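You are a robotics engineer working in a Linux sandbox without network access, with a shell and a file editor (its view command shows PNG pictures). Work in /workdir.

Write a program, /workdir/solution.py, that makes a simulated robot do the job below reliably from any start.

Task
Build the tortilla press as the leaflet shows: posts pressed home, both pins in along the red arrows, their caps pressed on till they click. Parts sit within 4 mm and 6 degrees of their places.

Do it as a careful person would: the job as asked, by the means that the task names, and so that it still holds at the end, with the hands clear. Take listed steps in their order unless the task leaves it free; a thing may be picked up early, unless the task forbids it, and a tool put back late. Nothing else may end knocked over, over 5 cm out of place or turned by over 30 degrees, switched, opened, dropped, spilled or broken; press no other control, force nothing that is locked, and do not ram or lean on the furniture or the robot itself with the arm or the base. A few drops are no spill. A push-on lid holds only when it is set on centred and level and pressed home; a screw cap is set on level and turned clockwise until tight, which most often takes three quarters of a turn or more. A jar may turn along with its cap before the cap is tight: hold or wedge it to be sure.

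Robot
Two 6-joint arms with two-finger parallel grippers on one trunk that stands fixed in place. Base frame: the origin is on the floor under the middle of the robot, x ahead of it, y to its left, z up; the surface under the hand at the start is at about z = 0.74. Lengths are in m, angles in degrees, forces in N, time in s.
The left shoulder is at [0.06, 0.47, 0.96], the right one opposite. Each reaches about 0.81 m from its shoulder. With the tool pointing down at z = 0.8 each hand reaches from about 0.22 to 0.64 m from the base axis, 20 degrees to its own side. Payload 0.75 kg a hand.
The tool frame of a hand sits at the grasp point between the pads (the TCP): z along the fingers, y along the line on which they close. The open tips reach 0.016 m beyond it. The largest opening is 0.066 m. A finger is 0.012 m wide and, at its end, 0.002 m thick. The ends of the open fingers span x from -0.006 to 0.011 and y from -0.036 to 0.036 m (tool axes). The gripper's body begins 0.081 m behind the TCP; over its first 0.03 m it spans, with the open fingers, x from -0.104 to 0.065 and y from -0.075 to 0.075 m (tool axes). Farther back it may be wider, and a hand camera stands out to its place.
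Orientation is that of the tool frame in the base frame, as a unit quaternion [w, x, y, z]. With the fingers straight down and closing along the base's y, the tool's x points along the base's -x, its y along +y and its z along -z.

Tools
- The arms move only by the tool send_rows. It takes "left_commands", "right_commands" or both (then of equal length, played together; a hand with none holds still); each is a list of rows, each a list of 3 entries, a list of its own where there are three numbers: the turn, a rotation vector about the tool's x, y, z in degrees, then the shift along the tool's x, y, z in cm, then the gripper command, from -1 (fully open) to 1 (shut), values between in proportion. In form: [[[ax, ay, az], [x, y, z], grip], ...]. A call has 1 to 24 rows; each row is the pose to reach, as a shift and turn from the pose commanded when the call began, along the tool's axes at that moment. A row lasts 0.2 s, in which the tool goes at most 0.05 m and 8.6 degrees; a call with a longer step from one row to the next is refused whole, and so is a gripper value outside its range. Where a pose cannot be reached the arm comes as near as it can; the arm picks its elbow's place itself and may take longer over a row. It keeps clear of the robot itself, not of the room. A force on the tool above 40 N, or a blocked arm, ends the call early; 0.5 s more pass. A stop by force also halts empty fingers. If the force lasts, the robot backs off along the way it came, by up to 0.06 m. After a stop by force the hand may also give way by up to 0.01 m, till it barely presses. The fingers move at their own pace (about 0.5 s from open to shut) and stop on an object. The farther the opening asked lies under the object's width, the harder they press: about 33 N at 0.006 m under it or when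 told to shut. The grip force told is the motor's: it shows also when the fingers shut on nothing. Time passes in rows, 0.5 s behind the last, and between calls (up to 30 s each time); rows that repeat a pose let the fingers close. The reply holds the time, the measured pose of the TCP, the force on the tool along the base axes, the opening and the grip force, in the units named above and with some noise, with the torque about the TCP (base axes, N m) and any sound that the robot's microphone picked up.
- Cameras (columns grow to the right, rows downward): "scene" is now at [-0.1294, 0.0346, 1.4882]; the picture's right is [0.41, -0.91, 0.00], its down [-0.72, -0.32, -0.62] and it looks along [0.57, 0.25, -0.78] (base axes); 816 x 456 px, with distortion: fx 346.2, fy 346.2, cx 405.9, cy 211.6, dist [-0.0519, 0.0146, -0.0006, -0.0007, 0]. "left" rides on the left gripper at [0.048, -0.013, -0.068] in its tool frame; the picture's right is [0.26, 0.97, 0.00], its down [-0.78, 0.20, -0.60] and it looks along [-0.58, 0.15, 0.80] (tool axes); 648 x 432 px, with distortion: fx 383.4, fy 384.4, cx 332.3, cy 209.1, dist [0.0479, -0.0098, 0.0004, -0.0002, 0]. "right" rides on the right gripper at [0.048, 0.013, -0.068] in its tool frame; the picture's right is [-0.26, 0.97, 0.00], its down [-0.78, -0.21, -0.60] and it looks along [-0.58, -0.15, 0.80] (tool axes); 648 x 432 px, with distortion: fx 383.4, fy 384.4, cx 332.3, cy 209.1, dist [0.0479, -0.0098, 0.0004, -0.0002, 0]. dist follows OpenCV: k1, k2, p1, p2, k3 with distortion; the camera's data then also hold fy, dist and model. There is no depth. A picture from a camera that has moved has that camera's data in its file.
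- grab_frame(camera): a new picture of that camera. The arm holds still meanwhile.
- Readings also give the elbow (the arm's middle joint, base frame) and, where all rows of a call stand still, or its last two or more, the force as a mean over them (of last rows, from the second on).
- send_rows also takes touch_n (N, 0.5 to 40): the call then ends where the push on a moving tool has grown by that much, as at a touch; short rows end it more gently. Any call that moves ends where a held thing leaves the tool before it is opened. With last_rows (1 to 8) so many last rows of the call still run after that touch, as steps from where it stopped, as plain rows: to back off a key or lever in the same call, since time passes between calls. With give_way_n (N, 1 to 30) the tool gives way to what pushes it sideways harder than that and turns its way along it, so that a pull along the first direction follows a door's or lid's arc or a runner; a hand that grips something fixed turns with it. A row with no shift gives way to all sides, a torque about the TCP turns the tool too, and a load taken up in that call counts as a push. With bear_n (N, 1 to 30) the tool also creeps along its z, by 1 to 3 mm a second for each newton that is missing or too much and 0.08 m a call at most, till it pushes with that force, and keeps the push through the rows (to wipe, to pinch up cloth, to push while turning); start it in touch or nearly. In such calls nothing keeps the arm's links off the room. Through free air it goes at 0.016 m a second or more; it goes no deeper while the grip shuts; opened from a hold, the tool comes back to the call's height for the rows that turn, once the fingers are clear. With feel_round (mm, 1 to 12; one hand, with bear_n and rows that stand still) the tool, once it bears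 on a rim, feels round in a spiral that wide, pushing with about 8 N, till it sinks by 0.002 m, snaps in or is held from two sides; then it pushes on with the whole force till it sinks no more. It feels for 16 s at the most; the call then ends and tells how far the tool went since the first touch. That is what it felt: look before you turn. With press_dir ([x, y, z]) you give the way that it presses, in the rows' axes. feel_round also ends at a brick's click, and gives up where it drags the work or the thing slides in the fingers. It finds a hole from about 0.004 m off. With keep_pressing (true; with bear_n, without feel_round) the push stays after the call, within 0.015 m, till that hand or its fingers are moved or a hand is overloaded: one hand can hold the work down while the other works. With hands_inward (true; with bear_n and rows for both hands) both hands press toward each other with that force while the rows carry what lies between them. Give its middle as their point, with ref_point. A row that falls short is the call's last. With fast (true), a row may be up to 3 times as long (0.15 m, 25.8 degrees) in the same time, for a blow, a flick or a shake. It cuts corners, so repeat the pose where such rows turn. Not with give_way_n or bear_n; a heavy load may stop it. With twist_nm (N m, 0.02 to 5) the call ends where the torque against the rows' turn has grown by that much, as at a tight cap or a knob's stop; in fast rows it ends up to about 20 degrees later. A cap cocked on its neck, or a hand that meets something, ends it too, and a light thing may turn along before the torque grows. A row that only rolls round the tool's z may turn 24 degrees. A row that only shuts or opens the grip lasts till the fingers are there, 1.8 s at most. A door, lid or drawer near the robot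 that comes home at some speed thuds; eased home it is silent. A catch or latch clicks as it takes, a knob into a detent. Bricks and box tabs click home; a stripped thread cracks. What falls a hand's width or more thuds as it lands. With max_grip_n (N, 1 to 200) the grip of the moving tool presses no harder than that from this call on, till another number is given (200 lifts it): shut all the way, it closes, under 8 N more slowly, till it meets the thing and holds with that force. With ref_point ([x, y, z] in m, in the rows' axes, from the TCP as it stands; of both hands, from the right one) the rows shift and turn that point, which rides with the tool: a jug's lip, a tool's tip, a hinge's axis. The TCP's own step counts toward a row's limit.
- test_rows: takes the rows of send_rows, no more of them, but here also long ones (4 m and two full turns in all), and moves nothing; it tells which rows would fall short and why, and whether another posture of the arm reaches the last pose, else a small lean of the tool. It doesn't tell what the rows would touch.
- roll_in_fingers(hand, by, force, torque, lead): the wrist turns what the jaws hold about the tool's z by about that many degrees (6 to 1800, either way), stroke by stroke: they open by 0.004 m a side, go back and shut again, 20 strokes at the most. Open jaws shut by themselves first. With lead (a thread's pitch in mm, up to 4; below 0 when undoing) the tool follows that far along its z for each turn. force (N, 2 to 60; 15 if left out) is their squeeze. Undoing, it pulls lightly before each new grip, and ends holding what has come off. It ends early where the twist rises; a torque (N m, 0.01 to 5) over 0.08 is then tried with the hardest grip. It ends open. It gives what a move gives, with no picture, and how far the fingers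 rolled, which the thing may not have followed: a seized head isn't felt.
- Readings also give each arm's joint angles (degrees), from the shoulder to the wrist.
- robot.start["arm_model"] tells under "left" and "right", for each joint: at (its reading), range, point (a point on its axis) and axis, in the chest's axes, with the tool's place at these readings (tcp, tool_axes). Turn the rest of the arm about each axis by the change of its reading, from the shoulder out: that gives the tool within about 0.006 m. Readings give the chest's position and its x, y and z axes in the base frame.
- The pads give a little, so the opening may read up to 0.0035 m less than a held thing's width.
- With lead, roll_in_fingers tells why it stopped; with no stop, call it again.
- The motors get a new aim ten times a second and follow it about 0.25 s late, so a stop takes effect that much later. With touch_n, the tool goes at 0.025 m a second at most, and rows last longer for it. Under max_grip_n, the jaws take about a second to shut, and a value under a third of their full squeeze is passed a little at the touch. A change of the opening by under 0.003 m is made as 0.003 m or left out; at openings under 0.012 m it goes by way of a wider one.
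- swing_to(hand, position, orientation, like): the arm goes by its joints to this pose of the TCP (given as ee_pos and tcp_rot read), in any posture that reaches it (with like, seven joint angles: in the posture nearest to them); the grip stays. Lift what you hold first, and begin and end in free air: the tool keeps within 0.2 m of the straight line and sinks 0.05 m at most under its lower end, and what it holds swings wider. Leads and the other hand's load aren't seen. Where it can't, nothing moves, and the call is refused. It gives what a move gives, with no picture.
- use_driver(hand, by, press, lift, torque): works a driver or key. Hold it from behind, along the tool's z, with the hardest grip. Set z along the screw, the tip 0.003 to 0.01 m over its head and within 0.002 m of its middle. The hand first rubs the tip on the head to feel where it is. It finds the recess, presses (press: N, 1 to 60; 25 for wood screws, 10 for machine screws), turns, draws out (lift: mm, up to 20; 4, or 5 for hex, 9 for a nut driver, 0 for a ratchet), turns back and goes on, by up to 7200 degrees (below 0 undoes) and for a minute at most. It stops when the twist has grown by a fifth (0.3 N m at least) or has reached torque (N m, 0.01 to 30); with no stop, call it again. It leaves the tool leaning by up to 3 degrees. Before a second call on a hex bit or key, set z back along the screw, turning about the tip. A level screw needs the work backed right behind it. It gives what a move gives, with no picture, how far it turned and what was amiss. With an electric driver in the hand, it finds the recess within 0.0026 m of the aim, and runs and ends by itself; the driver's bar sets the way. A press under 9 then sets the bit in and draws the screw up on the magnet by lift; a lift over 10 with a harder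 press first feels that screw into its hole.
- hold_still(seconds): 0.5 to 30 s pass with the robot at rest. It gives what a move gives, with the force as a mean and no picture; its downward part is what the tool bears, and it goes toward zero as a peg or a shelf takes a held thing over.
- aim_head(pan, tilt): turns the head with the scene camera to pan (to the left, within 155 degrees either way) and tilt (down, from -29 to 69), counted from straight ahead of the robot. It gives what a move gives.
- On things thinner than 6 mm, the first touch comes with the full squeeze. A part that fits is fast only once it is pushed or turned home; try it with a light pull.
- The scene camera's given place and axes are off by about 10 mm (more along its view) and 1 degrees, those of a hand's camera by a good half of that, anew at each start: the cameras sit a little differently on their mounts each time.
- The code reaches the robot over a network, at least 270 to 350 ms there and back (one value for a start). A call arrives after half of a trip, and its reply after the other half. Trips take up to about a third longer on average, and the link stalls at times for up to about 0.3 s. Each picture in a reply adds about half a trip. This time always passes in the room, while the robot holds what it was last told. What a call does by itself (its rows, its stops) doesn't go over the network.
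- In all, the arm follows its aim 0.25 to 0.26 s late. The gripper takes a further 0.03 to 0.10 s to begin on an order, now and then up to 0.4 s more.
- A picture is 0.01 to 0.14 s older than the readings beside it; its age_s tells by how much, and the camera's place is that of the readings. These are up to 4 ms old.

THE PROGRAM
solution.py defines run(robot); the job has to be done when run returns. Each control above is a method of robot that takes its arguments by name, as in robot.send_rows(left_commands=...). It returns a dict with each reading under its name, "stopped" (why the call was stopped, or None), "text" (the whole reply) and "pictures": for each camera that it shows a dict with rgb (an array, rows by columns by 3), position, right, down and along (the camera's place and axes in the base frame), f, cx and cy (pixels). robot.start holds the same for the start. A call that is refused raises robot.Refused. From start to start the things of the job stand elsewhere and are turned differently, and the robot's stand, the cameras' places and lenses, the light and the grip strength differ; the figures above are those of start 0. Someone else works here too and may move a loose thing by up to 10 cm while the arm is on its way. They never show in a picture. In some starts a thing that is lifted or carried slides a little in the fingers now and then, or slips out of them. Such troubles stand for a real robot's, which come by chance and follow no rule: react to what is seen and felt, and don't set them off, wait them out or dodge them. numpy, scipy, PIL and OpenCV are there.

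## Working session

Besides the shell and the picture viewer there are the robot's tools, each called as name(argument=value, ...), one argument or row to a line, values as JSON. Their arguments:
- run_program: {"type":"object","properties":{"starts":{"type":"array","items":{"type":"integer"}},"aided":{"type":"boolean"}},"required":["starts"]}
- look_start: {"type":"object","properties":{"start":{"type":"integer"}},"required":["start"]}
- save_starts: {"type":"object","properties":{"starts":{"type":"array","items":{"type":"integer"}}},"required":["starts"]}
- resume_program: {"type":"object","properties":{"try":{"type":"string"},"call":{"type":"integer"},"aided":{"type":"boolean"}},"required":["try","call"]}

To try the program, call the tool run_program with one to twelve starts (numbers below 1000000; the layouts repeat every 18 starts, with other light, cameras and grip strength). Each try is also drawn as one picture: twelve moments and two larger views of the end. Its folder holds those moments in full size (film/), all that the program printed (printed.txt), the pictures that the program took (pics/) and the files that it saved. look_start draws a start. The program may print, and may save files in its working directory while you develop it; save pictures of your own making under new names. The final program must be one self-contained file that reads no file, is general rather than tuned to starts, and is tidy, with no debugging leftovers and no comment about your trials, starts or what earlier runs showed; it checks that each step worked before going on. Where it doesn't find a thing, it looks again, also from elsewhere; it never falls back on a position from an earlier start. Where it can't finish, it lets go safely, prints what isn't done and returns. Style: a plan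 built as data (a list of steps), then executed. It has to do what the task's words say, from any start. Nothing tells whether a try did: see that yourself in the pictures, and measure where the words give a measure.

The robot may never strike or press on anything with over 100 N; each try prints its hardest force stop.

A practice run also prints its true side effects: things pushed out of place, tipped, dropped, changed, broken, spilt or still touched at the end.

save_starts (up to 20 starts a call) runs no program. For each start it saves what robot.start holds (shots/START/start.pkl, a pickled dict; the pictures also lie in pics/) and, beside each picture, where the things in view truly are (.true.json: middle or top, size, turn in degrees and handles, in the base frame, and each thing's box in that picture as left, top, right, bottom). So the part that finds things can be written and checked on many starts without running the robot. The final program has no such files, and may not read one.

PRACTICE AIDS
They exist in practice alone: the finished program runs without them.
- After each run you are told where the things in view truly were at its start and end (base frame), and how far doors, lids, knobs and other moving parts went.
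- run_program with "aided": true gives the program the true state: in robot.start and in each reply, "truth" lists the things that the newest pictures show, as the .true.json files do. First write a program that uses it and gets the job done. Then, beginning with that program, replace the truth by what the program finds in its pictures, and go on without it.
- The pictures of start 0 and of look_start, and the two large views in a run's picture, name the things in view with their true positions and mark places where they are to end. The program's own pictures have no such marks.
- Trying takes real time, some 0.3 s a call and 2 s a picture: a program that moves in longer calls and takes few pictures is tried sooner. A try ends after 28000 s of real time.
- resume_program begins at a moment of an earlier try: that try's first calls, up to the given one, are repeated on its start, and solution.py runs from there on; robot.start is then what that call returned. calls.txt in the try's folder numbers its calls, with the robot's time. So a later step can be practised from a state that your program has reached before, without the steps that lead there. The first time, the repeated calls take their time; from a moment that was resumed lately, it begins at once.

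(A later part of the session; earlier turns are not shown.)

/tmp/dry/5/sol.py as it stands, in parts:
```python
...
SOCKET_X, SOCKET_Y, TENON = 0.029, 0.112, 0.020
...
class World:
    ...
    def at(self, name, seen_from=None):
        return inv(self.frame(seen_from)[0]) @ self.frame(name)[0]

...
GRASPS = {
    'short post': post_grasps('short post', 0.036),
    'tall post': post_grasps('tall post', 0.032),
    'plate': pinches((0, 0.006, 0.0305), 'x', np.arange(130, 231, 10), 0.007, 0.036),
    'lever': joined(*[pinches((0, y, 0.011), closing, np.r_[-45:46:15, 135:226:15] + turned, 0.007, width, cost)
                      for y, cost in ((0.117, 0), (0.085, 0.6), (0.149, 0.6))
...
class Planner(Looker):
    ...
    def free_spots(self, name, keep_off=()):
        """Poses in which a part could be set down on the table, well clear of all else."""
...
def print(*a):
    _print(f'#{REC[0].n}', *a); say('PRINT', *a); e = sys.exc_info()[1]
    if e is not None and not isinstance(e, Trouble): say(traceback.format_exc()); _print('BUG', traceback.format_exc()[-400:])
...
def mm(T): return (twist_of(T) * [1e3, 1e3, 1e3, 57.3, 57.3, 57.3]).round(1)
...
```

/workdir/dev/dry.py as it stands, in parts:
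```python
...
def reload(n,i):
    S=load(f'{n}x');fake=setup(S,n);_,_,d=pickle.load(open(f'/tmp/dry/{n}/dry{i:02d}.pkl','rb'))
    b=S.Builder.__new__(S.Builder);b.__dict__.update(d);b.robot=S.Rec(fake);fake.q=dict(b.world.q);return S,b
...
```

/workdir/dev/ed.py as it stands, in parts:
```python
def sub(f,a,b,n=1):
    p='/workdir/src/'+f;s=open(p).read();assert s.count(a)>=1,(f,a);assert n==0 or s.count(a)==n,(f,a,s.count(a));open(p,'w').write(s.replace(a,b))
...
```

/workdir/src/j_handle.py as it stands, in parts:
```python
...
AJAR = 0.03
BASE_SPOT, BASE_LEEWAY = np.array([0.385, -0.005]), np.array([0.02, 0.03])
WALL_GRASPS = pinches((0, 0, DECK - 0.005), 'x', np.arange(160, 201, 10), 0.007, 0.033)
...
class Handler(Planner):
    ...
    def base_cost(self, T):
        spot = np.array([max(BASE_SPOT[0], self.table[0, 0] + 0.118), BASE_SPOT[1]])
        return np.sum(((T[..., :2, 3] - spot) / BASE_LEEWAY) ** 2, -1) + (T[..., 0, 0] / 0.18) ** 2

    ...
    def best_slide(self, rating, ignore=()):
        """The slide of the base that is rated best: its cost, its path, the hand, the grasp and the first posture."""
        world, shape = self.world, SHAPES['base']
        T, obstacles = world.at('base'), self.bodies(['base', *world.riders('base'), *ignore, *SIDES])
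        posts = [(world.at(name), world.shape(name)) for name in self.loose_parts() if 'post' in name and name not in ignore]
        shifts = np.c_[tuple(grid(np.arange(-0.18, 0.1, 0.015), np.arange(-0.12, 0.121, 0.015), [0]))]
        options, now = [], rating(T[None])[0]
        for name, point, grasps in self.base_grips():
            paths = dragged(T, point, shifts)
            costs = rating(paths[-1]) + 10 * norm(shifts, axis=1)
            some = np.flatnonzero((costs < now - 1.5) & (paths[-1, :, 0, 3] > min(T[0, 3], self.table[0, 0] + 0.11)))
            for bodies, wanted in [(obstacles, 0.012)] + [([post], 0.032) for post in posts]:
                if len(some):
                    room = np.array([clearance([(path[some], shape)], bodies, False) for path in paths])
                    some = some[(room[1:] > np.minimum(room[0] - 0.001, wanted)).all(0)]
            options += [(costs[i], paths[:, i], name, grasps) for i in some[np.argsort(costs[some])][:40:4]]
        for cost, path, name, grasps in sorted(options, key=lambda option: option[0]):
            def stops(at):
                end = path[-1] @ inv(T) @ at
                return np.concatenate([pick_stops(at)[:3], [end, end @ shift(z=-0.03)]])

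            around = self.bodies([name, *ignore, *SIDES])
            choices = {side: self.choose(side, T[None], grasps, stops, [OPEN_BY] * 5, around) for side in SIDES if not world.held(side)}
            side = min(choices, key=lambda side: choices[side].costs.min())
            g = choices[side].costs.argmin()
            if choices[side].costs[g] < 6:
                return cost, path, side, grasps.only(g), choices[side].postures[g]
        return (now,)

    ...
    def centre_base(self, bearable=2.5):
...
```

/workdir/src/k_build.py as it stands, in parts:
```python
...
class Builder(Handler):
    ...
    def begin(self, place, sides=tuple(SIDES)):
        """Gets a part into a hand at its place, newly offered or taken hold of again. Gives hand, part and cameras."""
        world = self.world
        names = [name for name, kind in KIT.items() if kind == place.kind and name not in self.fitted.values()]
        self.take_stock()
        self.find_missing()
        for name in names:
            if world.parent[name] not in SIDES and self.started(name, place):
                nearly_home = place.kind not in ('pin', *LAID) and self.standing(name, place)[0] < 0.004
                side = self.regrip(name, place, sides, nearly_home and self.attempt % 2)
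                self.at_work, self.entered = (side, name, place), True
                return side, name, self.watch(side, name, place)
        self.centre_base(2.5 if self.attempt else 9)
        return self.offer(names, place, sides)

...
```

```bash
cd /workdir; grep -v -E 'camera|scene |left |right ' /tmp/dry/8/log.txt | tail -5; grep -n -E '====|slide|picks|placings|transfers|by_table|by_air|draw_in|set_aside|make_room|PRINT' /tmp/dry/8/log.txt | cut -c1-150 | tail -90
```

```text
#208    < by_table inf 
#208  PRINT clear the hands: there is no room to set the plate aside
#208  > empty_hand right
#208  PRINT Not done: plate, plate pin, plate cap, lever, lever pin, lever cap, look the press over
#208  END 344.7 cpu=26
403:#207     < by_table inf 
404:#207     < transfers inf 
405:#207     < placings left plate inf n 0 
406:#207     < by_table inf 
407:#207     < transfers inf 
408:#207     < by_table inf 
409:#207     < transfers inf 
410:#207     < placings left plate inf n 0 
411:#207     < by_table inf 
412:#207     < transfers inf 
413:#207     < by_table inf 
414:#207     < transfers inf 
415:#207     < placings left plate inf n 0 
416:#207     < by_table inf 
417:#207     < transfers inf 
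418:#207     < by_table inf 
419:#207     < transfers inf 
420:#207     < placings left plate inf n 0 
421:#207     < by_table inf 
422:#207     < transfers inf 
423:#207     < by_table inf 
424:#207     < transfers inf 
425:#207     < placings left plate inf n 0 
426:#207     < by_table inf 
427:#207     < transfers inf 
428:#207     < by_table inf 
429:#207     < transfers inf 
430:#207     < placings left plate inf n 0 
431:#207     < by_table inf 
432:#207     < transfers inf 
433:#207     < by_table inf 
434:#207     < transfers inf 
435:#207  PRINT plate: there is no way to get a good hold of the plate
440:#208    < best_slide 3.452 
441:#208    < best_slide 3.452 
444:#208     < placings left plate inf n 0 
445:#208     < placings right plate 0.2 n 8 
446:#208     < placings left plate inf n 0 
447:#208     < by_table inf 
448:#208     < transfers inf 
449:#208     < by_table inf 
450:#208     < transfers inf 
451:#208     < placings left plate inf n 0 
452:#208     < by_table inf 
453:#208     < transfers inf 
454:#208     < by_table inf 
455:#208     < transfers inf 
456:#208     < placings left plate inf n 0 
457:#208     < by_table inf 
458:#208     < transfers inf 
459:#208     < by_table inf 
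460:#208     < transfers inf 
461:#208     < placings left plate inf n 0 
462:#208     < by_table inf 
463:#208     < transfers inf 
464:#208     < by_table inf 
465:#208     < transfers inf 
466:#208     < placings left plate inf n 0 
467:#208     < by_table inf 
468:#208     < transfers inf 
469:#208     < by_table inf 
470:#208     < transfers inf 
471:#208     < placings left plate inf n 0 
472:#208     < by_table inf 
473:#208     < transfers inf 
474:#208     < by_table inf 
475:#208     < transfers inf 
476:#208     < placings left plate inf n 0 
477:#208     < by_table inf 
478:#208     < transfers inf 
479:#208     < by_table inf 
480:#208     < transfers inf 
481:#208     < placings left plate inf n 0 
482:#208     < by_table inf 
483:#208     < transfers inf 
484:#208     < by_table inf 
485:#208     < transfers inf 
486:#208     < placings left plate inf n 0 
487:#208     < by_table inf 
488:#208     < transfers inf 
489:#208     < by_table inf 
490:#208     < transfers inf 
491:#208  PRINT plate: there is no way to get a good hold of the plate
494:#208   > set_aside plate ()
495:#208    < by_table inf 
496:#208  PRINT clear the hands: there is no room to set the plate aside
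499:#208   > set_aside plate ()
500:#208    < by_table inf 
501:#208  PRINT clear the hands: there is no room to set the plate aside
503:#208  PRINT Not done: plate, plate pin, plate cap, lever, lever pin, lever cap, look the press over
```

```bash
cd /workdir; grep -n -E '====|slide|picks|placings|transfers|by_table|by_air|draw_in|set_aside|make_room|PRINT|pick |set_down' /tmp/dry/8/log.txt | cut -c1-170 | head -110; cat dev/top.py | head -30
```

```text
1:#0    ======== 0 find the kit  t=0.0 cpu=0
4:#2    ======== 1 bring the base within reach  t=5.0 cpu=1
6:#2     < best_slide 4.364 
7:#2     < best_slide 4.037 
8:#2     > slide_base [..] right G[  -0. -109.   38. -122.  122.   11.] [ 55.  37.  78. -10.  61.  62.]
18:#17    < best_slide 3.452 
19:#17    < best_slide 3.452 
20:#17   ======== 2 first short post  t=30.4 cpu=2
26:#18      < placings left short post 1 inf n 0 
27:#18      < placings right short post 1 0.3 n 26 
29:#18       < picks left short post 1 inf n 0 
30:#18       < picks right short post 1 0.8 n 23 
31:#18       < picks left short post 2 inf n 0 
32:#18       < picks right short post 2 inf n 0 
33:#18       < picks left short post 1 inf n 0 
34:#18       < picks right short post 1 0.2 n 32 
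35:#18       < picks left short post 1 inf n 0 
36:#18       < picks right short post 1 0.2 n 34 
37:#18       < picks left short post 1 inf n 0 
38:#18       < picks right short post 1 0.2 n 35 
39:#18       < picks left short post 1 inf n 0 
40:#18       < picks right short post 1 0.2 n 26 
41:#18       < picks left short post 1 inf n 0 
42:#18       < picks right short post 1 0.2 n 27 
43:#18       < picks left short post 1 inf n 0 
44:#18       < picks right short post 1 0.2 n 28 
45:#18       < picks left short post 1 inf n 0 
46:#18       < picks right short post 1 0.2 n 32 
47:#18       < picks left short post 1 inf n 0 
48:#18       < picks right short post 1 0.2 n 32 
49:#18       < by_table 2.198 cpu 2.7
50:#18       < by_air inf 
51:#18       < by_air inf 
52:#18       < transfers 5.198 cpu 3.1
53:#18       > pick right short post 1 G[  11.   -0.   32. -110.   -0.  143.] [ 490. -200.  750.  127.   -1.  127.] [ 34.  36.  84. -12.  48.  42.]
60:#27      < placings right short post 1 inf n 0 
61:#27      < picks left short post 1 inf n 0 
62:#27      < picks right short post 1 0.2 n 35 
63:#27      < picks left short post 1 inf n 0 
64:#27      < picks right short post 1 0.2 n 31 
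65:#27      < picks left short post 1 inf n 0 
66:#27      < picks right short post 1 0.2 n 28 
67:#27      < picks left short post 1 inf n 0 
68:#27      < picks right short post 1 0.2 n 26 
69:#27      < picks left short post 1 inf n 0 
70:#27      < picks right short post 1 0.1 n 29 
71:#27      < picks left short post 1 inf n 0 
72:#27      < picks right short post 1 0.2 n 35 
73:#27      < picks left short post 1 inf n 0 
74:#27      < picks right short post 1 0.2 n 22 
75:#27      < picks left short post 1 inf n 0 
76:#27      < picks right short post 1 0.2 n 25 
77:#27      < by_table 1.316 cpu 2.1
78:#27      < by_air inf 
79:#27      < transfers 4.316 cpu 2.3
80:#27      > set_down right short post 1 [ 477. -468.  750.   47.  -81.   47.] [  3.  29. 101. -15.  59. 131.]
87:#37       < picks left short post 1 inf n 0 
88:#37       < picks right short post 1 0.2 n 35 
89:#37       < picks left short post 2 inf n 0 
90:#37       < picks right short post 2 inf n 0 
91:#37       > pick right short post 1 G[  10.    0.   34.   -0. -135.   -0.] [ 477. -468.  750.   47.  -81.   47.] [ -28.   27.  118.   61.   54. -135.]
98:#48      < placings right short post 1 0.3 n 1 
118:#69   ======== 3 second short post  t=114.4 cpu=9
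126:#72      < placings left short post 2 inf n 0 
127:#72      < placings right short post 2 0.2 n 50 
129:#72       < picks left short post 2 inf n 0 
130:#72       < picks right short post 2 inf n 0 
131:#72       > draw_in short post 2
132:#72        < picks right short post 2 inf n 0 
133:#72        < picks right short post 2 inf n 0 
134:#72        < picks right short post 2 inf n 0 
135:#72        < picks right short post 2 inf n 0 
136:#72        < picks right short post 2 inf n 0 
137:#72        < picks right short post 2 inf n 0 
138:#72        < picks right short post 2 inf n 0 
139:#72        < picks right short post 2 inf n 0 
140:#72        < picks right short post 2 inf n 0 
141:#72        < picks right short post 2 inf n 0 
142:#72        < picks right short post 2 inf n 0 
143:#72        < picks right short post 2 inf n 0 
144:#72        < picks right short post 2 inf n 0 
145:#72        < picks right short post 2 inf n 0 
146:#72        < picks right short post 2 inf n 0 
147:#72        < picks right short post 2 inf n 0 
148:#72        < picks right short post 2 inf n 0 
149:#72        < picks right short post 2 inf n 0 
150:#72        < picks right short post 2 inf n 0 
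151:#72        < picks right short post 2 inf n 0 
152:#72        < picks right short post 2 inf n 0 
153:#72        < picks right short post 2 inf n 0 
154:#72        < picks right short post 2 inf n 0 
155:#72        < picks right short post 2 inf n 0 
156:#72        < picks right short post 2 inf n 0 
157:#72        < picks right short post 2 inf n 0 
158:#72        < picks right short post 2 inf n 0 
159:#72        < picks right short post 2 inf n 0 
160:#72        < picks right short post 2 inf n 0 
161:#72        < picks right short post 2 inf n 0 
162:#72        < picks right short post 2 inf n 0 
163:#72        < picks right short post 2 inf n 0 
164:#72        < picks right short post 2 inf n 0 
165:#72        < picks right short post 2 inf n 0 
166:#72        < picks right short post 2 inf n 0 
167:#72        < picks right short post 2 inf n 0 
168:#72        < picks right short post 2 inf n 0 
169:#72        < picks right short post 2 inf n 0 
170:#72        < picks right short post 2 inf n 0 
171:#72        < picks right short post 2 inf n 0 
172:#72        < picks right short post 2 inf n 0 
173:#72        < picks right short post 2 inf n 0 
import numpy as np,cv2
def top(S,b,f='/tmp/top.png',extra=()):
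    im=np.full((700,1200,3),255,np.uint8);px=lambda p:np.rint(np.c_[600-p[:,1]*1000,850-p[:,0]*1000]).astype(np.int32)
    (x0,y0),(x1,y1)=b.table;cv2.polylines(im,[px(np.array([[x0,y0],[x1,y0],[x1,y1],[x0,y1]]))],True,(255,200,150),1)
    for T,sh in b.fixtures[:2]+[(b.world.at(n),b.world.shape(n)) for n in b.world.kind]+list(extra):
        for c in sh.corners+sh.marks: cv2.polylines(im,[cv2.convexHull(px(S.move(T,c)))],True,(0,0,0),1)
    for n in b.world.kind: cv2.putText(im,n,tuple(px(b.world.at(n)[None,:3,3])[0]),0,.4,(0,0,255))
    for s in S.SIDES:
        for r in (500,600,700): cv2.circle(im,tuple(px(S.shoulder(s)[None])[0]),r,(200,200,200),1)
    if f: cv2.imwrite(f,im)
    return im
```

```bash
cd /workdir; cat src/g_rig.py src/f_world.py
```

```text
from f_world import *

# ---------------------------------------------------------------- driving the robot

SAG = np.array([0, 3.0, 1.0, 6.5, 3.5, 0])
STICK, STICK_UNDER_LOAD = np.array([[0.15, 0, 0, 0.14, 0.18, 0.28], [0, 2.3, 1.2, 0, 0, 0]])
STIFFNESS = np.radians([140, 210, 260, 75, 110, 13])
RELUCTANCE = np.array([0.05, 0.12, 0.15, 0.04, 0.04, 0.01])
SWEEP = np.radians([0.55, 0.55, 0.4, 0.15, 0.2, 0.1])
RAISE = np.array([0, -14, 0, 0, 0, 0])
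PARKED = np.array([0.0, -40, 122, 0, 98, 0])


class Trouble(Exception):
    """A step did not go as planned."""


class NoWay(Trouble):
    """The arm can't make a move; nothing has moved."""


def lag(side, q, way, force=np.zeros(3)):
    """By how many degrees each joint comes to rest beyond its aim, moving that way with a force on the tool."""
    J, R = jacobian(side, q), tool_at(side, q)[:3, :3]
    lever = -R[2] @ (J[:3] + np.cross(J[3:].T, (-0.015, 0, -0.1)).T)
    return SAG * lever - way * (STICK + STICK_UNDER_LOAD * abs(lever)) + force @ R @ J[:3] / STIFFNESS


def pinned(side, q, T, degrees):
    """Rounded joint readings, made to agree with the tool's pose as it is told."""
    J = jacobian(side, q)
    miss = twist_of(inv(tool_at(side, q)) @ T)
    doubt = np.radians(0.04) ** 2
    return q + np.degrees(doubt * J.T @ np.linalg.solve(doubt * J @ J.T + spread(0.05, degrees), miss))


class Arm:
    def __init__(self):
        self.aim, self.aim_known, self.mount, self.force = None, False, None, np.zeros(3)
        self.grip, self.opening, self.width, self.weight = -1.0, WIDEST, 0.0, 0.0
        self.drift = np.zeros((3, 6))


class Rig:
    """The robot's controls, in terms of where things truly are."""

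    def __init__(self, robot):
        self.robot, self.world, self.rng = robot, World(), np.random.default_rng(0)
        self.arms = {side: Arm() for side in SIDES}
        self.fixtures, self.heard = [(np.eye(4), TRUNK)], ''
        self.note(robot.start)
        for side in SIDES:
            self.lose_aim(side)

    def note(self, reply):
        for side, arm in self.arms.items():
            if side + '_ee_pos' in reply:
                q = np.delete(reply[side + '_joint angles'], 2)
                T = pose(Rotation.from_quat(np.roll(reply[side + '_tcp_rot'], -1)).as_matrix(), reply[side + '_ee_pos'])
                self.world.read(side, pinned(side, q, T, 0.06))
                arm.opening, arm.force = reply[side + '_opening'], np.array(reply[side + '_ft_force'])
        self.heard += str(reply.get('heard') or '')
        return reply

    def call(self, control, **arguments):
        try:
            return self.note(getattr(self.robot, control)(**arguments))
        except self.robot.Refused as refusal:
            raise NoWay(f'the robot refused a move: {refusal}')

    def check_hands(self):
        for side, arm in self.arms.items():
            name = self.world.held(side)
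            if name and arm.opening < arm.width - 0.005:
                kind, arm.weight = self.world.kind[name], 0.0
                self.world.forget(name)
                raise Trouble(f'the {kind} slipped out of the {side} hand')

    def lose_aim(self, side):
        """Guesses the motors' aim from the readings, once a move has been cut short."""
        arm = self.arms[side]
        arm.aim, arm.aim_known = self.aim_for(side, self.world.q[side], np.zeros(6), arm.force + arm.weight * Z), False

    def aim_for(self, side, q, way, force=np.zeros(3)):
        arm = self.arms[side]
        return q - lag(side, q, way, force - arm.weight * Z) - arm.drift[way.astype(int), range(6)]

    def reading_for(self, side, T, near):
        """The joint readings at which the tool truly is at T."""
        world = self.world
        q = joints_near(side, T @ inv(world.local[side]), near + world.offsets[side]) - world.offsets[side]
        if not np.isfinite(q).all():
            raise Trouble('a pose is out of reach')
        return q

    # -- plain moves

    def play(self, aims, **options):
        """Sends the arms through lists of joint aims, all of one length, as rows."""
        aims = {side: np.vstack([self.arms[side].aim, path]) for side, path in aims.items()}
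        poses = [tool_at(side, path) for side, path in aims.items()]
        steps = np.max([np.maximum(d / 0.04, a / 7) for d, a in (gap(T[:-1], T[1:]) for T in poses)], 0)
        times = np.concatenate([i + np.arange(1, n + 1) / n for i, n in enumerate(np.floor(steps).astype(int) + 1)])
        for first in range(0, len(times), 24):
            rows, ends = {}, {}
            for side, path in aims.items():
                arm = self.arms[side]
                q = np.array([np.interp(times[first:first + 24], range(len(path)), joint) for joint in path.T]).T
                rows[side + '_commands'] = [[np.degrees(v[3:]).tolist(), (100 * v[:3]).tolist(), arm.grip]
                                            for v in twist_of(inv(tool_at(side, arm.aim)) @ tool_at(side, q))]
                ends[side] = q[-1]
            reply = self.call('send_rows', **rows, **options)
            reply['stopped'] = reply['stopped'] or ('a row was out of reach' if 'out of reach' in reply['text'] else None)
            for side in aims:
                self.arms[side].aim = ends[side]
                if reply['stopped'] or abs(ends[side] - self.world.q[side]).max() > 30:
                    self.lose_aim(side)
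            if reply['stopped']:
                break
        self.check_hands()
        return reply

    def swing(self, side, q):
        aim = self.aim_for(side, q, np.zeros(6))
        T = tool_at(side, aim)
        reply = self.call('swing_to', hand=side, position=T[:3, 3].tolist(), like=np.insert(aim, 2, 0).tolist(),
                          orientation=np.roll(Rotation.from_matrix(T[:3, :3]).as_quat(), 1).tolist())
        self.arms[side].aim, self.arms[side].aim_known = aim, True
        if reply['stopped']:
            self.lose_aim(side)
        self.check_hands()
        if reply['stopped']:
            raise Trouble(f'the arm was stopped: {reply["stopped"]}')

    def travel(self, side, q):
        """Goes to a posture as swing does, but in rows."""
        start, aim = self.arms[side].aim, self.aim_for(side, q, np.zeros(6))
        tools = tool_at(side, np.linspace(start, aim, 21))
        distance, degrees = gap(tools[:-1], tools[1:])
        step = 0.03 - 0.0035 * self.arms[side].weight
        count = int(max(20 * distance.max() / step, 20 * degrees.max() / 6.8, abs(aim - start).max() / 9)) + 1
        reply = self.play({side: np.vstack([np.linspace(start, aim, count + 1)[1:], aim])})
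        if reply['stopped'] or abs(self.world.q[side] - q).max() > 15:
            raise Trouble(f'the arm did not get to its posture: {reply["stopped"]}')

    def set_grip(self, side, opening, squeeze=200):
        arm = self.arms[side]
        arm.grip = float(np.clip(1 - 2 * opening / WIDEST, -1, 1))
        return self.play({side: [arm.aim] * 3}, max_grip_n=squeeze)

    def follow(self, side, path, free=True, force=np.zeros(3), **options):
        """Moves through joint readings, leading each joint by its friction, and eases off at the end."""
        arm, start = self.arms[side], self.world.q[side]
        steps = np.diff(np.vstack([start, path]), axis=0)
        ways = np.sign(steps) * (abs(steps).sum(0) > 0.06)
        aims = [self.aim_for(side, q, way, force) for q, way in zip(path, ways)]
        reply = self.play({side: aims + aims[-1:] * 2 + [self.aim_for(side, path[-1], np.zeros(6), force)]}, **options)
        if free and reply['stopped']:
            raise Trouble(f'the arm was stopped: {reply["stopped"]}')
        if free:
            way, miss = ways[-1].astype(int), np.clip(self.world.q[side] - path[-1], -0.7, 0.7)
            arm.drift += 0.1 * miss * abs(way)
            arm.drift[way, range(6)] += 0.15 * miss * abs(way)
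        return reply

    def line(self, side, T, speed=0.06, via=(), **options):
        """Moves the tool straight to T, or by way of other poses."""
        stops, q, path = [self.world.at(side), *via, T], self.world.q[side], []
        for A, B in zip(stops, stops[1:]):
            distance, degrees = gap(A, B)
            for P in between(A, B, int(max(distance / (0.2 * speed), degrees / 5)) + 1):
                q = self.reading_for(side, P, q)
                path.append(q)
        return self.follow(side, np.array(path), **options)

    def settle(self, side, T, point=np.zeros(3), loose=np.zeros(3), within=0.0006, tries=5, **options):
        """Nudges the joints until a point that rides with the tool is where it would be with the tool at T.

        An error along the loose direction counts for little."""
        at_point = adjoint(pose(None, -point))
        weights = np.diag([1, 1, 1, 0.04, 0.04, 0.04])
        along = loose @ T[:3, :3]
        weights[:3, :3] -= 0.75 * np.outer(along, along)
        for attempt in range(tries + 1):
            miss = weights @ at_point @ twist_of(inv(self.world.at(side)) @ T)
            if norm(miss) < within or attempt == tries:
                return norm(miss)
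            J = weights @ at_point @ jacobian(side, self.world.joints(side))
            step = np.degrees(np.linalg.solve(J.T @ J + np.diag(RELUCTANCE ** 2), J.T @ miss))
            self.follow(side, (self.world.q[side] + step * (abs(step) > 0.06))[None], **options)

    def push(self, loads):
        """Leans on things: each hand aims at a pose and, beyond it, as far as it takes to meet a force."""
        aims = {}
        for side, (T, force) in loads.items():
            aim = self.aim_for(side, self.reading_for(side, T, self.world.q[side]), np.zeros(6), force)
            aims[side] = np.vstack([np.linspace(self.arms[side].aim, aim, 5)[1:], [aim] * 2])
        return self.play(aims)

    def relax(self, *sides):
        """Takes the load off hands where they stand."""
        self.push({side: (self.world.at(side), self.arms[side].weight * Z) for side in sides})

    # -- keeping clear

    def bodies(self, ignore=()):
        """All that is known to stand in the room, as pairs of a pose and a shape."""
        world = self.world
        bodies = [(world.at(name), world.shape(name)) for name in world.kind
                  if name not in ignore and world.parent[name] not in set(ignore) & set(SIDES)]
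        for side, arm in self.arms.items():
            if side not in ignore:
                bodies += arm_bodies(side, world.joints(side), arm.opening)
        return bodies + self.fixtures

    def moving(self, side, q):
        """The arm and what it holds, at true joint angles."""
        bodies = arm_bodies(side, q, self.arms[side].opening)
        held = self.world.held(side)
        return bodies + ([(bodies[0][0] @ self.world.local[held], self.world.shape(held))] if held else [])

    def route(self, side, goal):
        """Waypoints, in true joint angles, from where the arm is to the goal."""
        start, obstacles, held = self.world.joints(side), self.bodies([side]), self.world.held(side)
        ends = clearance(self.moving(side, np.array([start, goal])), obstacles)
        if ends[1] < 0.004:
            raise NoWay('there is no room for the arm where it should go')
        heavy = held and self.world.kind[held] == 'plate'

        def clear(a, b):
            q = np.linspace(a, b, int(norm((b - a) * SWEEP) / 0.012) + 3)
            tool = tool_at(side, q)
            need = np.min([end - 0.002 + 0.15 * norm((q - e) * SWEEP, axis=1) for end, e in zip(ends, (start, goal))], 0)
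            if tool[:, 2, 3].min() < min(tool[0, 2, 3], tool[-1, 2, 3]) - 0.03:
                return False
            if heavy and angle((tool @ self.world.local[held])[:, :3, 2], Z).max() > 35:
                return False
            return all((clearance(self.moving(side, q[part]), obstacles) > np.minimum(need[part], 0.025)).all()
                       for part in (slice(1, None, 5), slice(None)))

        if clear(start, goal):
            return [goal]
        for attempt in range(400):
            share = self.rng.uniform(0.2, 0.8)
            noise = self.rng.standard_normal((2, 6)) * (1, 1, 1, 2, 2, 2) * min(1 + attempt / 6, 30)
            ways = [start + share * (goal - start)] if attempt % 2 == 0 else [start, goal]
            lift = RAISE * self.rng.uniform(0.3, min(0.6 + attempt / 15, 2))
            ways = [np.clip(q + n + lift, LOWEST + 5, HIGHEST - 5) for q, n in zip(ways, noise)]
            stops = [start] + ways + [goal]
            if min(abs(q[4]) for q in ways) < 25:
                continue
            if (clearance(self.moving(side, np.array(ways)), obstacles) > 0.025).all() and all(map(clear, stops, stops[1:])):
                return stops[1:]
        raise NoWay('there is no clear way for the arm')

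    def go(self, side, goal):
        """Takes the arm to a posture by a clear way. What it holds is carried in rows."""
        for q in self.route(side, goal):
            q, carrying = q - self.world.offsets[side], self.world.held(side)
            if carrying:
                self.travel(side, q)
            if not carrying or not self.arms[side].aim_known:
                try:
                    self.swing(side, q)
                except NoWay:
                    self.travel(side, q)

    def park(self, *sides):
        """Takes empty hands out of the way."""
        for side in sides or SIDES:
            if not self.world.held(side) and abs(self.world.joints(side) - PARKED).max() > 8:
                self.go(side, PARKED)
from e_find import *

# ---------------------------------------------------------------- what is where

FLEX = spread(0.8, 0.2)
EDGE_NOISE = spread(0.15, 0.15)


class World:
    """A Kalman filter over the arms' joint errors, the cameras' mounts and the poses of the things.

    Everything is a frame on a parent: the room (None), a hand, the head or another thing.
    A part that sits in a hole or socket has its slack noted: how far it can shift there."""

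    def __init__(self):
        self.slots, self.local, self.parent, self.kind, self.slack = {}, {}, {}, {}, {}
        self.cov = np.zeros((0, 0))
        self.q, self.offsets, self.head = {}, {}, np.eye(4)
        for side in SIDES:
            self._slot(side + ' joints', np.diag(np.radians([1.2, 0.8, 0.8, 2.5, 2.5, 2.5]) ** 2))
            self.offsets[side] = np.zeros(6)
            self.put(side, np.eye(4), FLEX)

    def _slot(self, name, cov):
        if name not in self.slots:
            self.slots[name] = slice(len(self.cov), len(self.cov) + 6)
            self.cov = np.pad(self.cov, (0, 6))
        i = self.slots[name]
        self.cov[i], self.cov[:, i] = 0, 0
        self.cov[i, i] = cov

    def put(self, name, T, cov, parent=None, kind=None):
        self._slot(name, cov)
        self.local[name], self.parent[name] = T, parent
        self.slack.pop(name, None)
        if kind:
            self.kind[name] = kind

    def forget(self, name):
        self.attach(name, None)
        self.kind.pop(name, None)
        self.slack.pop(name, None)

    def riders(self, name):
        return [other for other in self.kind if self.parent[other] == name]

    def reframe(self, name, S):
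        """Describes a symmetric thing by another of its equivalent frames."""
        F = np.eye(len(self.cov))
        F[self.slots[name], self.slots[name]] = adjoint(inv(S))
        self.cov, self.local[name] = F @ self.cov @ F.T, self.local[name] @ S

    def shape(self, name):
        return SHAPES[self.kind[name]]

    def whole(self, name, kind):
        """The shape of a thing with all that rides on it."""
        riders = [(self.local[rider], self.shape(rider)) for rider in self.riders(name)]
        return combined([(np.eye(4), SHAPES[kind])] + riders) if riders else SHAPES[kind]

    def read(self, side, q):
        """Takes an arm's joint readings; what was known of its flex fades as it moves."""
        i, keep = self.slots[side], np.exp(-norm(q - self.q.get(side, q)) / 60)
        self.cov[i] *= keep
        self.cov[:, i] *= keep
        self.cov[i, i] += (1 - keep ** 2) * FLEX
        self.local[side], self.q[side] = twist(keep * twist_of(self.local[side])), q

    def frame(self, name):
        """A frame's pose in the room, and how it depends on the filter's state."""
        J = np.zeros((6, len(self.cov)))
        if name is None or name == 'head':
            return self.head if name else np.eye(4), J
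        if name in SIDES:
            q = self.q[name] + self.offsets[name]
            T, J[:, self.slots[name + ' joints']] = tool_at(name, q), jacobian(name, q)
        else:
            T, J = self.frame(self.parent[name])
        J = adjoint(inv(self.local[name])) @ J
        J[:, self.slots[name]] += np.eye(6)
        return T @ self.local[name], J

    def at(self, name, seen_from=None):
        return inv(self.frame(seen_from)[0]) @ self.frame(name)[0]

    def relative(self, name, seen_from):
        (A, Ja), (B, Jb) = self.frame(seen_from), self.frame(name)
        T = inv(A) @ B
        return T, Jb - adjoint(inv(T)) @ Ja

    def doubt(self, name, seen_from=None):
        J = self.relative(name, seen_from)[1]
        return J @ self.cov @ J.T

    def attach(self, name, parent):
        T, J = self.relative(name, parent)
        F = np.eye(len(self.cov))
        F[self.slots[name]] = J
        self.cov = F @ self.cov @ F.T
        self.local[name], self.parent[name] = T, parent

    def loosen(self, name, cov):
        self.cov[self.slots[name], self.slots[name]] += cov

    def learn(self, name, seen_from, T, info, pull=np.zeros(6), noise=np.zeros((6, 6))):
        """Takes in that a frame lies at T from another, with the given information matrix."""
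        expected, J = self.relative(name, seen_from)
        soften = inv(np.eye(6) + info @ noise)
        pull, info = soften @ (info @ twist_of(inv(expected) @ T) + pull), soften @ info
        gain = self.cov @ J.T @ inv(np.eye(6) + info @ J @ self.cov @ J.T)
        step = gain @ pull
        self.cov -= gain @ info @ J @ self.cov
        self.cov = (self.cov + self.cov.T) / 2
        for side in SIDES:
            self.offsets[side] = self.offsets[side] + np.degrees(step[self.slots[side + ' joints']])
        for key in self.local:
            self.local[key] = self.local[key] @ twist(step[self.slots[key]])

    def held(self, side):
        return next(iter(self.riders(side)), None)

    def joints(self, side):
        return self.q[side] + self.offsets[side]


def level(T, mm, degrees, up_mm=0.0, tilt=0.0, pivot=(0, 0, 0)):
    """Covariance, in its own axes, of a thing at T that may have slid and turned on a level surface."""
    A = adjoint(pose(T[:3, :3].T, pivot))
    return A @ spread(np.array([mm, mm, up_mm]), np.array([tilt, tilt, degrees])) @ A.T
```

```bash
cd /workdir; cat src/h_look.py
```

```text
from g_rig import *

# ---------------------------------------------------------------- looking

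KIT = {'base': 'base', 'plate': 'plate', 'lever': 'lever', 'rest': 'rest',
       **{name: kind for name, (kind, _) in ON_REST.items()},
       **{f'{kind} {i}': kind for kind in ('tall post', 'short post') for i in (1, 2)}}
LEAFLET = Shape().loft([ring(x, 0.2, -0.215, 0.215, z) for x, z in ((-0.012, 0), (0.115, 0.275))], STEEL, 0.03).done()
FLAT = ('base', 'rest')
PAD = np.array([0.0047, 0, 0.009])


def in_fingers(T, mm, degrees):
    """Covariance, in its own axes, of a thing at T in the tool's frame that may have slid between the pads."""
    A = adjoint(inv(T) @ pose(None, PAD))
    return A @ spread(mm * np.array([1, 0.15, 1]), degrees * np.array([0.2, 1, 0.2])) @ A.T


class Looker(Rig):
    """Keeps track of where things are."""

    def __init__(self, robot):
        super().__init__(robot)
        self.tables, self.table = {}, None
        for side, arm in self.arms.items():
            picture = Picture(robot.start['pictures'][side])
            self.tables[side], arm.mount = picture.table, inv(tool_at(side, self.world.q[side])) @ picture.told
        self.start_afresh()

    def start_afresh(self):
        """Forgets all but where the hand cameras sit, which the fingertips in their first pictures tell."""
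        readings, self.world = self.world.q, World()
        world = self.world
        world.q = readings
        world.put('scene camera', np.eye(4), spread(np.array([7, 7, 12]), 0.8), 'head')
        for side, arm in self.arms.items():
            camera = side + ' camera'
            world.put(camera, arm.mount, spread(np.array([4, 4, 6]), 0.4), side)
            fit = locate(Picture(self.robot.start['pictures'][side]), finger_shape(self.robot.start[side + '_opening']),
                         inv(arm.mount), world.doubt(side, camera), (), self.rng)
            if fit.share > 0.5:
                world.learn(side, camera, fit.T, fit.info, fit.pull, spread(0.1, 0.1))

    def snap(self, camera):
        picture = Picture(self.call('grab_frame', camera=camera)['pictures'][camera], self.tables.get(camera))
        self.tables[camera], picture.camera = picture.table, camera + ' camera'
        if camera == 'scene':
            self.world.head = picture.told
        else:
            self.world.read(camera, pinned(camera, self.world.q[camera], picture.told @ inv(self.arms[camera].mount), 0.03))
            self.mask_fingers(picture, camera)
        return picture

    def mask_fingers(self, picture, side):
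        for corners in hand(self.arms[side].opening).corners[:6]:
            picture.paint(picture.hidden, move(self.world.at(side, side + ' camera'), corners), 1)
        return picture

    def in_view(self, camera, but):
        """All that could stand in a camera's way, in its frame."""
        view, own = inv(self.world.at(camera)), camera.split()[0]
        bodies = self.bodies([*but, own])
        held = self.world.held(own)
        if held and held not in but:
            bodies.append((self.world.at(held), self.world.shape(held)))
        return [(view @ T, shape) for T, shape in bodies]

    def screens(self, camera, *but):
        return [solid for T, shape in self.in_view(camera, but) for solid in solids_at(shape.solids, T)]

    def may_have_moved(self, name):
        """How far a thing may have got since it was last seen, short of being taken away."""
        world = self.world
        if name in world.slack:
            return world.slack[name]
        if world.parent[name] in SIDES:
            return in_fingers(world.local[name], 6, 12)
        tipping = float(name not in FLAT)
        return level(world.at(name), 6, 4, tipping, tipping, world.shape(name).middle)

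    def spot(self, picture, name, stays=False):
        """Looks for a thing about where it should be: True if it is there, False if not, None if out of view."""
        world, camera, moved = self.world, picture.camera, self.may_have_moved(name)
        T, cov = world.at(name, camera), world.doubt(name, camera) + spread(0.4, 0.3)
        fit = picture.fits[name] = locate(picture, world.shape(name), T, cov, self.screens(camera, name), self.rng)
        if fit.seen < 14:
            return None
        if (fit.share < 0.8 or fit.surprise > 15) and moved.any() and not stays:
            whole, screens = world.whole(name, KIT[name]), self.screens(camera, name, *world.riders(name))
            stayed = Fit(picture, whole, fit.T, T, cov, screens) if world.riders(name) else fit
            other = locate(picture, whole, T, cov + moved, screens, self.rng)
            convincing = other.merit > stayed.merit + 3 + 0.07 * other.seen * (stayed.share > 0.55)
            least_share, least_seen = (0.72, 130) if name in FLAT else (0.64, 24)
            if convincing and other.share > least_share and other.seen > least_seen and other.surprise < 40:
                fit = picture.fits[name] = other
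                world.loosen(name, moved)
        if fit.share < 0.55 or fit.surprise > 40:
            return False
        world.learn(name, camera, fit.T, fit.info, fit.pull, EDGE_NOISE)
        return True

    def look(self, camera, *names):
        picture = self.snap(camera)
        return {name: self.spot(picture, name) for name in names}

    # -- finding

    def explained(self, picture, but):
        """The material that each pixel should show, going by all that is known."""
        canvas = np.full(picture.hidden.shape, BLUE, np.uint8)
        for T, shape in sorted(self.in_view(picture.camera, but), key=lambda body: -norm(move(body[0], body[1].middle))):
            for corners, stuff in zip(shape.corners, shape.stuffs):
                picture.paint(canvas, move(T, corners), stuff if shape in SHAPES.values() else UNKNOWN, 2)
            for corners in shape.marks:
                picture.paint(canvas, move(T, corners), UNKNOWN, 1)
        return np.where(picture.hidden > 0, UNKNOWN, canvas)

    def surfaces(self, raised, but):
        """Where a part may lie, as pairs of a height and a mask on the map."""
        (x0, y0), (x1, y1) = self.table
        surfaces = [(TABLE, (MAP_X > x0 - 0.08) & (MAP_X < x1) & (MAP_Y > y0) & (MAP_Y < y1))]
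        for name, top in (('base', DECK), ('plate', 0.02), ('rest', 0.004)):
            if raised and name in self.world.kind and name != but:
                T, size = self.world.at(name), self.world.shape(name).corners[0].max(0)
                on = move(inv(T), np.stack([MAP_X, MAP_Y, 0 * MAP_X], -1))
                surfaces.append((T[2, 3] + top, (abs(on[..., :2]) < size[:2] + 0.03).all(-1)))
        return [surface for surface in surfaces if surface[1].any()]

    def find(self, picture, name, thorough=False):
        """Searches a whole picture for a part, lying the usual way on the table or, if thorough, in any way."""
        world, camera, kind = self.world, picture.camera, KIT[name]
        shape, view, riders = world.whole(name, kind), inv(world.at(camera)), world.riders(name)
        before = world.at(name) if name in world.slots else None
        explained, doubt = self.explained(picture, [name, *riders]), np.sqrt(np.diag(world.doubt(camera)))
        tipping = thorough and name not in FLAT
        seen = [sighting for height, allowed in self.surfaces(tipping, name) for rest in RESTS[kind][:None if thorough else 1]
                for sighting in sightings(picture, view, explained, allowed, kind, rest, height)]
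        if thorough and before is not None:
            seen.append((0.5, before))
        if thorough and 'rest' in world.kind:
            seen += [(0.7, world.at('rest') @ T) for other, T in ON_REST.values() if other == kind
                     and all(gap(world.at(n), world.at('rest') @ T)[0] > 0.01 for n in world.kind if n != name)]
        screens, best, best_merit = self.screens(camera, name, *riders), None, -np.inf
        for score, T in sorted(seen, key=lambda sighting: -sighting[0])[:24]:
            cov = level(T, 5, 5 if shape.radius > 0.02 else 12, 1 + 1000 * doubt[2], 0.5 + np.degrees(doubt[3]) + 3 * tipping, shape.middle)
            fit = locate(picture, shape, view @ T, cov, screens, self.rng)
            merit = fit.merit + score * min(fit.seen, 150) * 0.6
            if before is not None and shape.radius > 0.1:
                merit -= gap(before, T)[1] / 10
            if fit.share > 0.6 and fit.seen > min(330 * shape.radius, 24) and merit > best_merit:
                best, best_merit = (fit, T, cov), merit
        if best:
            fit, T, cov = best
            world.put(name, T, level(T, 30, 20, 0.5 + 1.5 * tipping, 0.15 + 3 * tipping, shape.middle), None, kind)
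            world.learn(name, camera, fit.T, fit.info + inv(4 * cov), fit.pull, EDGE_NOISE)
            picture.fits[name] = fit
        return bool(best)

    def map_room(self, picture):
        view = inv(self.world.at('scene camera'))
        self.table = (_, y0), (x1, y1) = table_top(picture, view)
        foot = leaflet_foot(picture, view, self.table)
        y0, y1 = min(y0, -0.62), max(y1, 0.555)
        walls = [(0, x1, y1 + 0.01, y1 + 0.2), (0, x1, y0 - 0.2, y0), (x1, x1 + 0.2, y0, y1)]
        self.fixtures = [(np.eye(4), TRUNK)] + [(foot, LEAFLET)] * (foot is not None)
        self.fixtures += [(np.eye(4), Shape().loft([ring(*wall, z) for z in (TABLE, 1.4)], BLACK, 0.2).done()) for wall in walls]

    def find_kit(self, picture):
        """Searches the scene picture for all parts that aren't known yet."""
        for name in KIT:
            if name in self.world.kind:
                continue
            if name in ON_REST:
                if 'rest' in self.world.kind:
                    self.world.put(name, ON_REST[name][1], spread(np.array([2, 0.5, 0.4]), 0.5), 'rest', KIT[name])
            else:
                self.find(picture, name)

    def take_stock(self):
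        """Checks in a scene picture that the loose things are where they were, and searches for those that aren't."""
        world = self.world
        self.park()
        picture = self.snap('scene')
        for name in KIT:
            if name not in world.kind or world.parent[name] in (None, 'rest') and self.spot(picture, name) is False:
                found = name not in ON_REST and self.find(picture, name) or self.find(picture, name, True)
                if name == 'base' and not found:
                    self.seek(name)

    def find_missing(self):
        for name in KIT:
            if name not in self.world.kind:
                self.take_stock()
            if name not in self.world.kind:
                self.seek(name)

    def seek(self, name):
        """Searches for a part with the hand cameras, all over the table."""
        world, (x0, _) = self.world, self.table[0]
        points = [np.array([x, y, TABLE]) for x in (x0 + 0.03, x0 + 0.28, x0 + 0.45) for y in (-0.1, 0.1, -0.36, 0.36)]
        last = world.at(name)[:3, 3] if name in world.slots else np.array([0.1, 0, TABLE])
        for point in sorted(points, key=lambda point: norm(point - last)):
            side = 'left' if point[1] > 0 else 'right'
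            self.park(OTHER[side])
            q = self.viewpoints(side, point, (0.3, 0.36), 140)
            if len(q) and not world.held(side):
                self.set_grip(side, WIDEST)
                self.go(side, q[0])
                picture = self.snap(side)
                if name not in ON_REST and self.find(picture, name) or self.find(picture, name, True):
                    return
        raise Trouble(f'the {KIT[name]} is nowhere to be seen')

    # -- where to look from

    def viewpoints(self, side, point, distances, lowest=105, keep_off=()):
        """Postures in which the hand's camera looks at a point, the easier ones first."""
        world, rng, n = self.world, self.rng, 2000
        eye = pose(None, point) @ Rz(rng.uniform(-180, 180, n)) @ Ry(rng.uniform(lowest, 180, n)) @ Rz(rng.uniform(-180, 180, n))
        T = eye @ shift(z=-rng.choice(distances, n)) @ Rx(rng.uniform(-12, 3, n)) @ inv(world.local[side + ' camera'])
        q = np.vstack([joints_for(side, T, flip) for flip in (1, -1)])
        read = q - world.offsets[side]
        q = q[((read > LOWEST + 4) & (read < HIGHEST - 4)).all(1) & (abs(q[:, 4]) > 12)]
        q = q[np.argsort(norm((q - world.joints(side)) * SWEEP, axis=1) + rng.uniform(0, 0.8, len(q)))[:300]]
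        return q[clearance(self.moving(side, q), self.bodies([side]) + list(keep_off)) > 0.032] if len(q) else q

    def take_view(self, side, point, groups, distances=(0.15, 0.2, 0.26), keep_off=(), known=spread(4, 3)):
        """Brings the hand's camera to where it adds most to what is known of how groups of things lie near a point."""
        world, camera = self.world, side + ' camera'
        postures = self.viewpoints(side, point, distances, keep_off=keep_off)[:24 * len(groups)]
        lens = self.mask_fingers(Picture(self.robot.start['pictures'][side]), side)
        screens = {name: solids_at(self.screens(camera, name), world.at(camera)) for group in groups for name in group}

        def doubt(q):
            view, noise = inv(tool_at(side, q) @ world.local[camera]), 0
            for group in groups:
                info = inv(spread(10, 8))
                for name in group:
                    T = world.at(name)
                    edges = Edges(lens, world.shape(name), view @ T, solids_at(screens[name], view), pitch=6)
                    seen, A = lens.index(edges.uv)[1], adjoint(inv(T) @ pose(None, point))
                    info = info + A.T @ edges.tell(0.4 * seen * (seen.sum() > 10))[0] @ A
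                noise = noise + inv(info)
            cov = inv(inv(known) + inv(noise))
            return np.sqrt(np.trace(cov[:3, :3]) + 0.05 ** 2 * np.trace(cov[3:, 3:])) * (1 + 0.25 * norm((q - world.joints(side)) * SWEEP))

        for q in sorted(postures, key=doubt)[:3]:
            try:
                self.go(side, q)
                return True
            except NoWay:
                continue
        return False

    # -- the first look

    def survey(self):
        """Finds the kit and learns from it how the cameras sit and how far off the arms' readings are."""
        self.park()
        self.call('aim_head', pan=0, tilt=53)
        self.start_afresh()
        world, first = self.world, self.snap('scene')
        self.map_room(first)
        self.find_kit(first)
        if 'base' not in world.kind:
            raise Trouble('the base is not in view')
        big = [name for name in world.kind if name not in ON_REST]
        before = {name: world.at(name, 'scene camera') for name in big}
        for side in SIDES:
            for offset in ((-0.13, 0, 0.03), (0.1, 0, 0.03), (-0.08, -SIDES[side] * 0.2, 0)):
                if self.take_view(side, world.at('base')[:3, 3] + offset, [['base']], (0.25, 0.3)):
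                    if self.look(side, *big)['base'] is False:
                        raise Trouble('the base is not where it was')
            self.park(side)
        last = self.snap('scene')
        for name, T in before.items():
            a, b = (locate(picture, SHAPES[KIT[name]], T, level(world.at(name), 2, 2, 0.1, 0.1), self.screens('scene camera', name), self.rng)
                    for picture in (first, last))
            if b.share < a.share - 0.25 or gap(a.T, b.T)[0] > 0.003:
                raise Trouble(f'the {KIT[name]} was moved while the cameras were being lined up on it')
        self.map_room(last)
        for name in KIT:
            if name not in world.kind:
                self.seek(name)
                self.find_kit(last)
```

```bash
cd /workdir; awk '/======== 6/,0' /tmp/dry/8/log.txt | grep -E '====|slide|picks|placings|transfers|by_table|by_air|draw_in|set_aside|make_room|PRINT|pick |set_down' | cut -c1-170 | head -24
cat > /tmp/t.py <<'E'
import sys;sys.path.insert(0,'/workdir/dev')
from dry import *;from top import top
S,b=reload(8,6)
top(S,b)
print(S.mm(b.world.at('plate')),S.mm(b.world.at('base')), b.table, S.GRASPS['plate'].poses.shape)
sp=b.free_spots('plate');print(len(sp));print([tuple(S.mm(s)[[0,1,5]].round()) for s in sp][:40])
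E
python3 /tmp/t.py
```

```text
#193  ======== 6 plate  t=319.8 cpu=22
#196     < placings left plate inf n 0 
#196     < placings right plate 0.2 n 8 
#196      < picks left plate 0.6 n 9 
#196      < picks right plate inf n 0 
#196      < by_table inf 
#196      < transfers inf 
#196      > pick left plate G[   0.   -1.   37. -116. -116.  -20.] [556. 130. 740.   0.   0. -88.] [  40.   45.   64.  -16.   56. -131.]
#207     < placings left plate inf n 0 
#207     < by_table inf 
#207     < transfers inf 
#207     < by_table inf 
#207     < transfers inf 
#207     < placings left plate inf n 0 
#207     < by_table inf 
#207     < transfers inf 
#207     < by_table inf 
#207     < transfers inf 
#207     < placings left plate inf n 0 
#207     < by_table inf 
#207     < transfers inf 
#207     < by_table inf 
#207     < transfers inf 
#207     < placings left plate inf n 0 
[556.  130.3 740.    0.    0.  -88. ] [407.6 -57.8 740.   -0.   -0.  -95.5] [[ 0.295 -0.724]
 [ 1.011  0.548]] (22, 4, 4)
15
[(np.float64(572.0), np.float64(-470.0), np.float64(-120.0)), (np.float64(608.0), np.float64(-450.0), np.float64(60.0)), (np.float64(608.0), np.float64(-490.0), np.float64(60.0)), (np.float64(611.0), np.float64(-440.0), np.float64(90.0)), (np.float64(580.0), np.float64(-458.0), np.float64(-30.0)), (np.float64(590.0), np.float64(-461.0), np.float64(0.0)), (np.float64(580.0), np.float64(-418.0), np.float64(-30.0)), (np.float64(600.0), np.float64(-422.0), np.float64(150.0)), (np.float64(600.0), np.float64(-498.0), np.float64(30.0)), (np.float64(580.0), np.float64(-498.0), np.float64(-30.0)), (np.float64(590.0), np.float64(-459.0), np.float64(180.0)), (np.float64(572.0), np.float64(-490.0), np.float64(-60.0)), (np.float64(600.0), np.float64(-458.0), np.float64(30.0)), (np.float64(600.0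), np.float64(-462.0), np.float64(150.0)), (np.float64(590.0), np.float64(-501.0), np.float64(0.0))]
```

View /tmp/top.png

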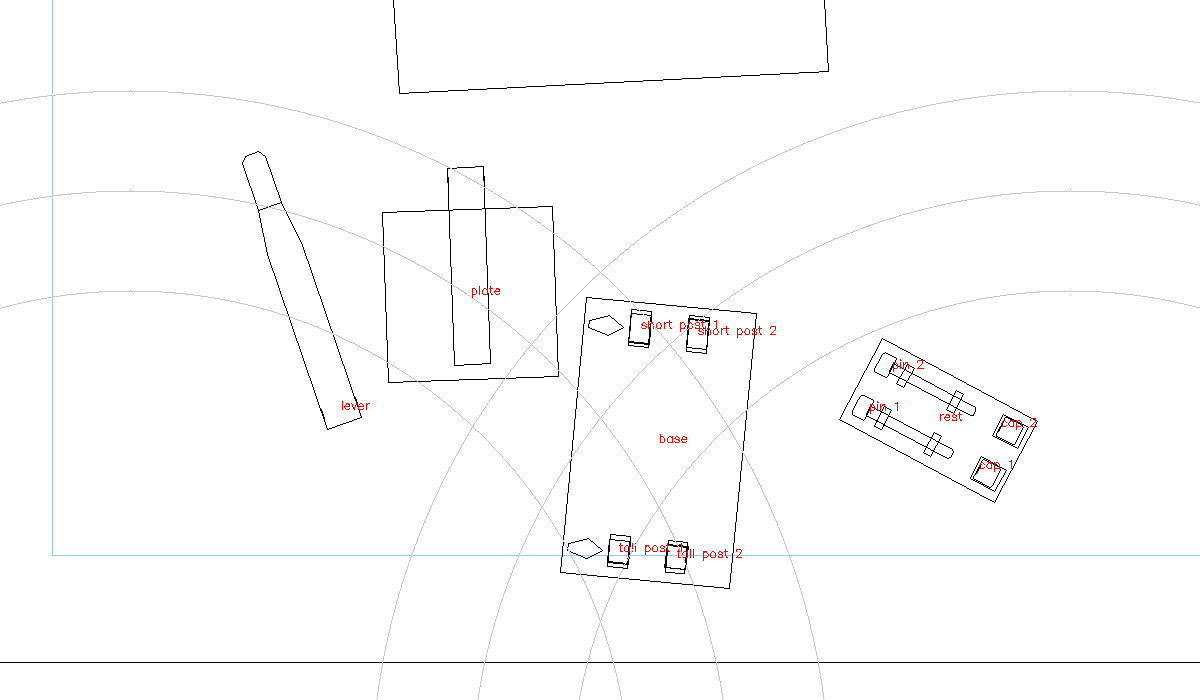

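```bash
cd /workdir; cat dev/ed.py; python3 - <<'E'
import sys;sys.path.insert(0,'dev')
from ed import *
sub('src/j_handle.py',"np.array([0.385, -0.005]), np.array([0.02, 0.03])","np.array([0.385, -0.005]), np.array([0.02, 0.026])")
sub('src/j_handle.py',"(T[..., 0, 0] / 0.18) ** 2","(T[..., 0, 0] * SOCKET_Y / BASE_LEEWAY[1]) ** 2")
sub('src/j_handle.py',"(costs < now - 1.5)","(costs < now - 0.8)")
sub('src/k_build.py',"self.centre_base(2.5 if self.attempt else 9)","self.centre_base(1.5 if self.attempt else 9)")
E
python3 dev/dry.py 8 4 17 16
```

```text
def sub(f,a,b,n=1):
    p='/workdir/src/'+f;s=open(p).read();assert s.count(a)>=1,(f,a);assert n==0 or s.count(a)==n,(f,a,s.count(a));open(p,'w').write(s.replace(a,b))
def cut(f,a,z,b):
    """replace from a up to (not including) z"""
    p='/workdir/src/'+f;s=open(p).read();assert s.count(a)==1,(f,a,s.count(a));i=s.index(a);j=s.index(z,i+len(a)) if z else len(s);open(p,'w').write(s[:i]+b+s[j:])
8 t=346 calls=208 pics=70 cpu=26 base [408. -58. -96.] slide_r=1 down=1 drag=2 | #207 plate: there is no way to get a good hold of the plate | #208 plate: there is no way to get a good hold of the plate | #208 clear the hands: there is no room to set the plate aside | #208 clear the hands: there is no room to set the plate aside | #208 Not done: plate, plate pin, plate cap, lever, lever pin, lever cap, look the press over
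4 t=840 calls=503 pics=162 cpu=55 base [375. -62. -93.] slide_r=1 down=2 air=2 | #503 The press is built.
17 t=898 calls=536 pics=170 cpu=63 base [391. -50. -97.] slide_r=2 down=2 air=3 | #536 The press is built.
16 t=939 calls=565 pics=181 cpu=56 base [378.  92.  94.] slide=2 down=3 air=4 drag=1 | #565 The press is built.Traceback (most recent call last):
  File "<stdin>", line 3, in <module>
  File "/workdir/dev/ed.py", line 2, in sub
    p='/workdir/src/'+f;s=open(p).read();assert s.count(a)>=1,(f,a);assert n==0 or s.count(a)==n,(f,a,s.count(a));open(p,'w').write(s.replace(a,b))
                          ~~~~^^^
FileNotFoundError: [Errno 2] No such file or directory: '/workdir/src/src/j_handle.py'
```

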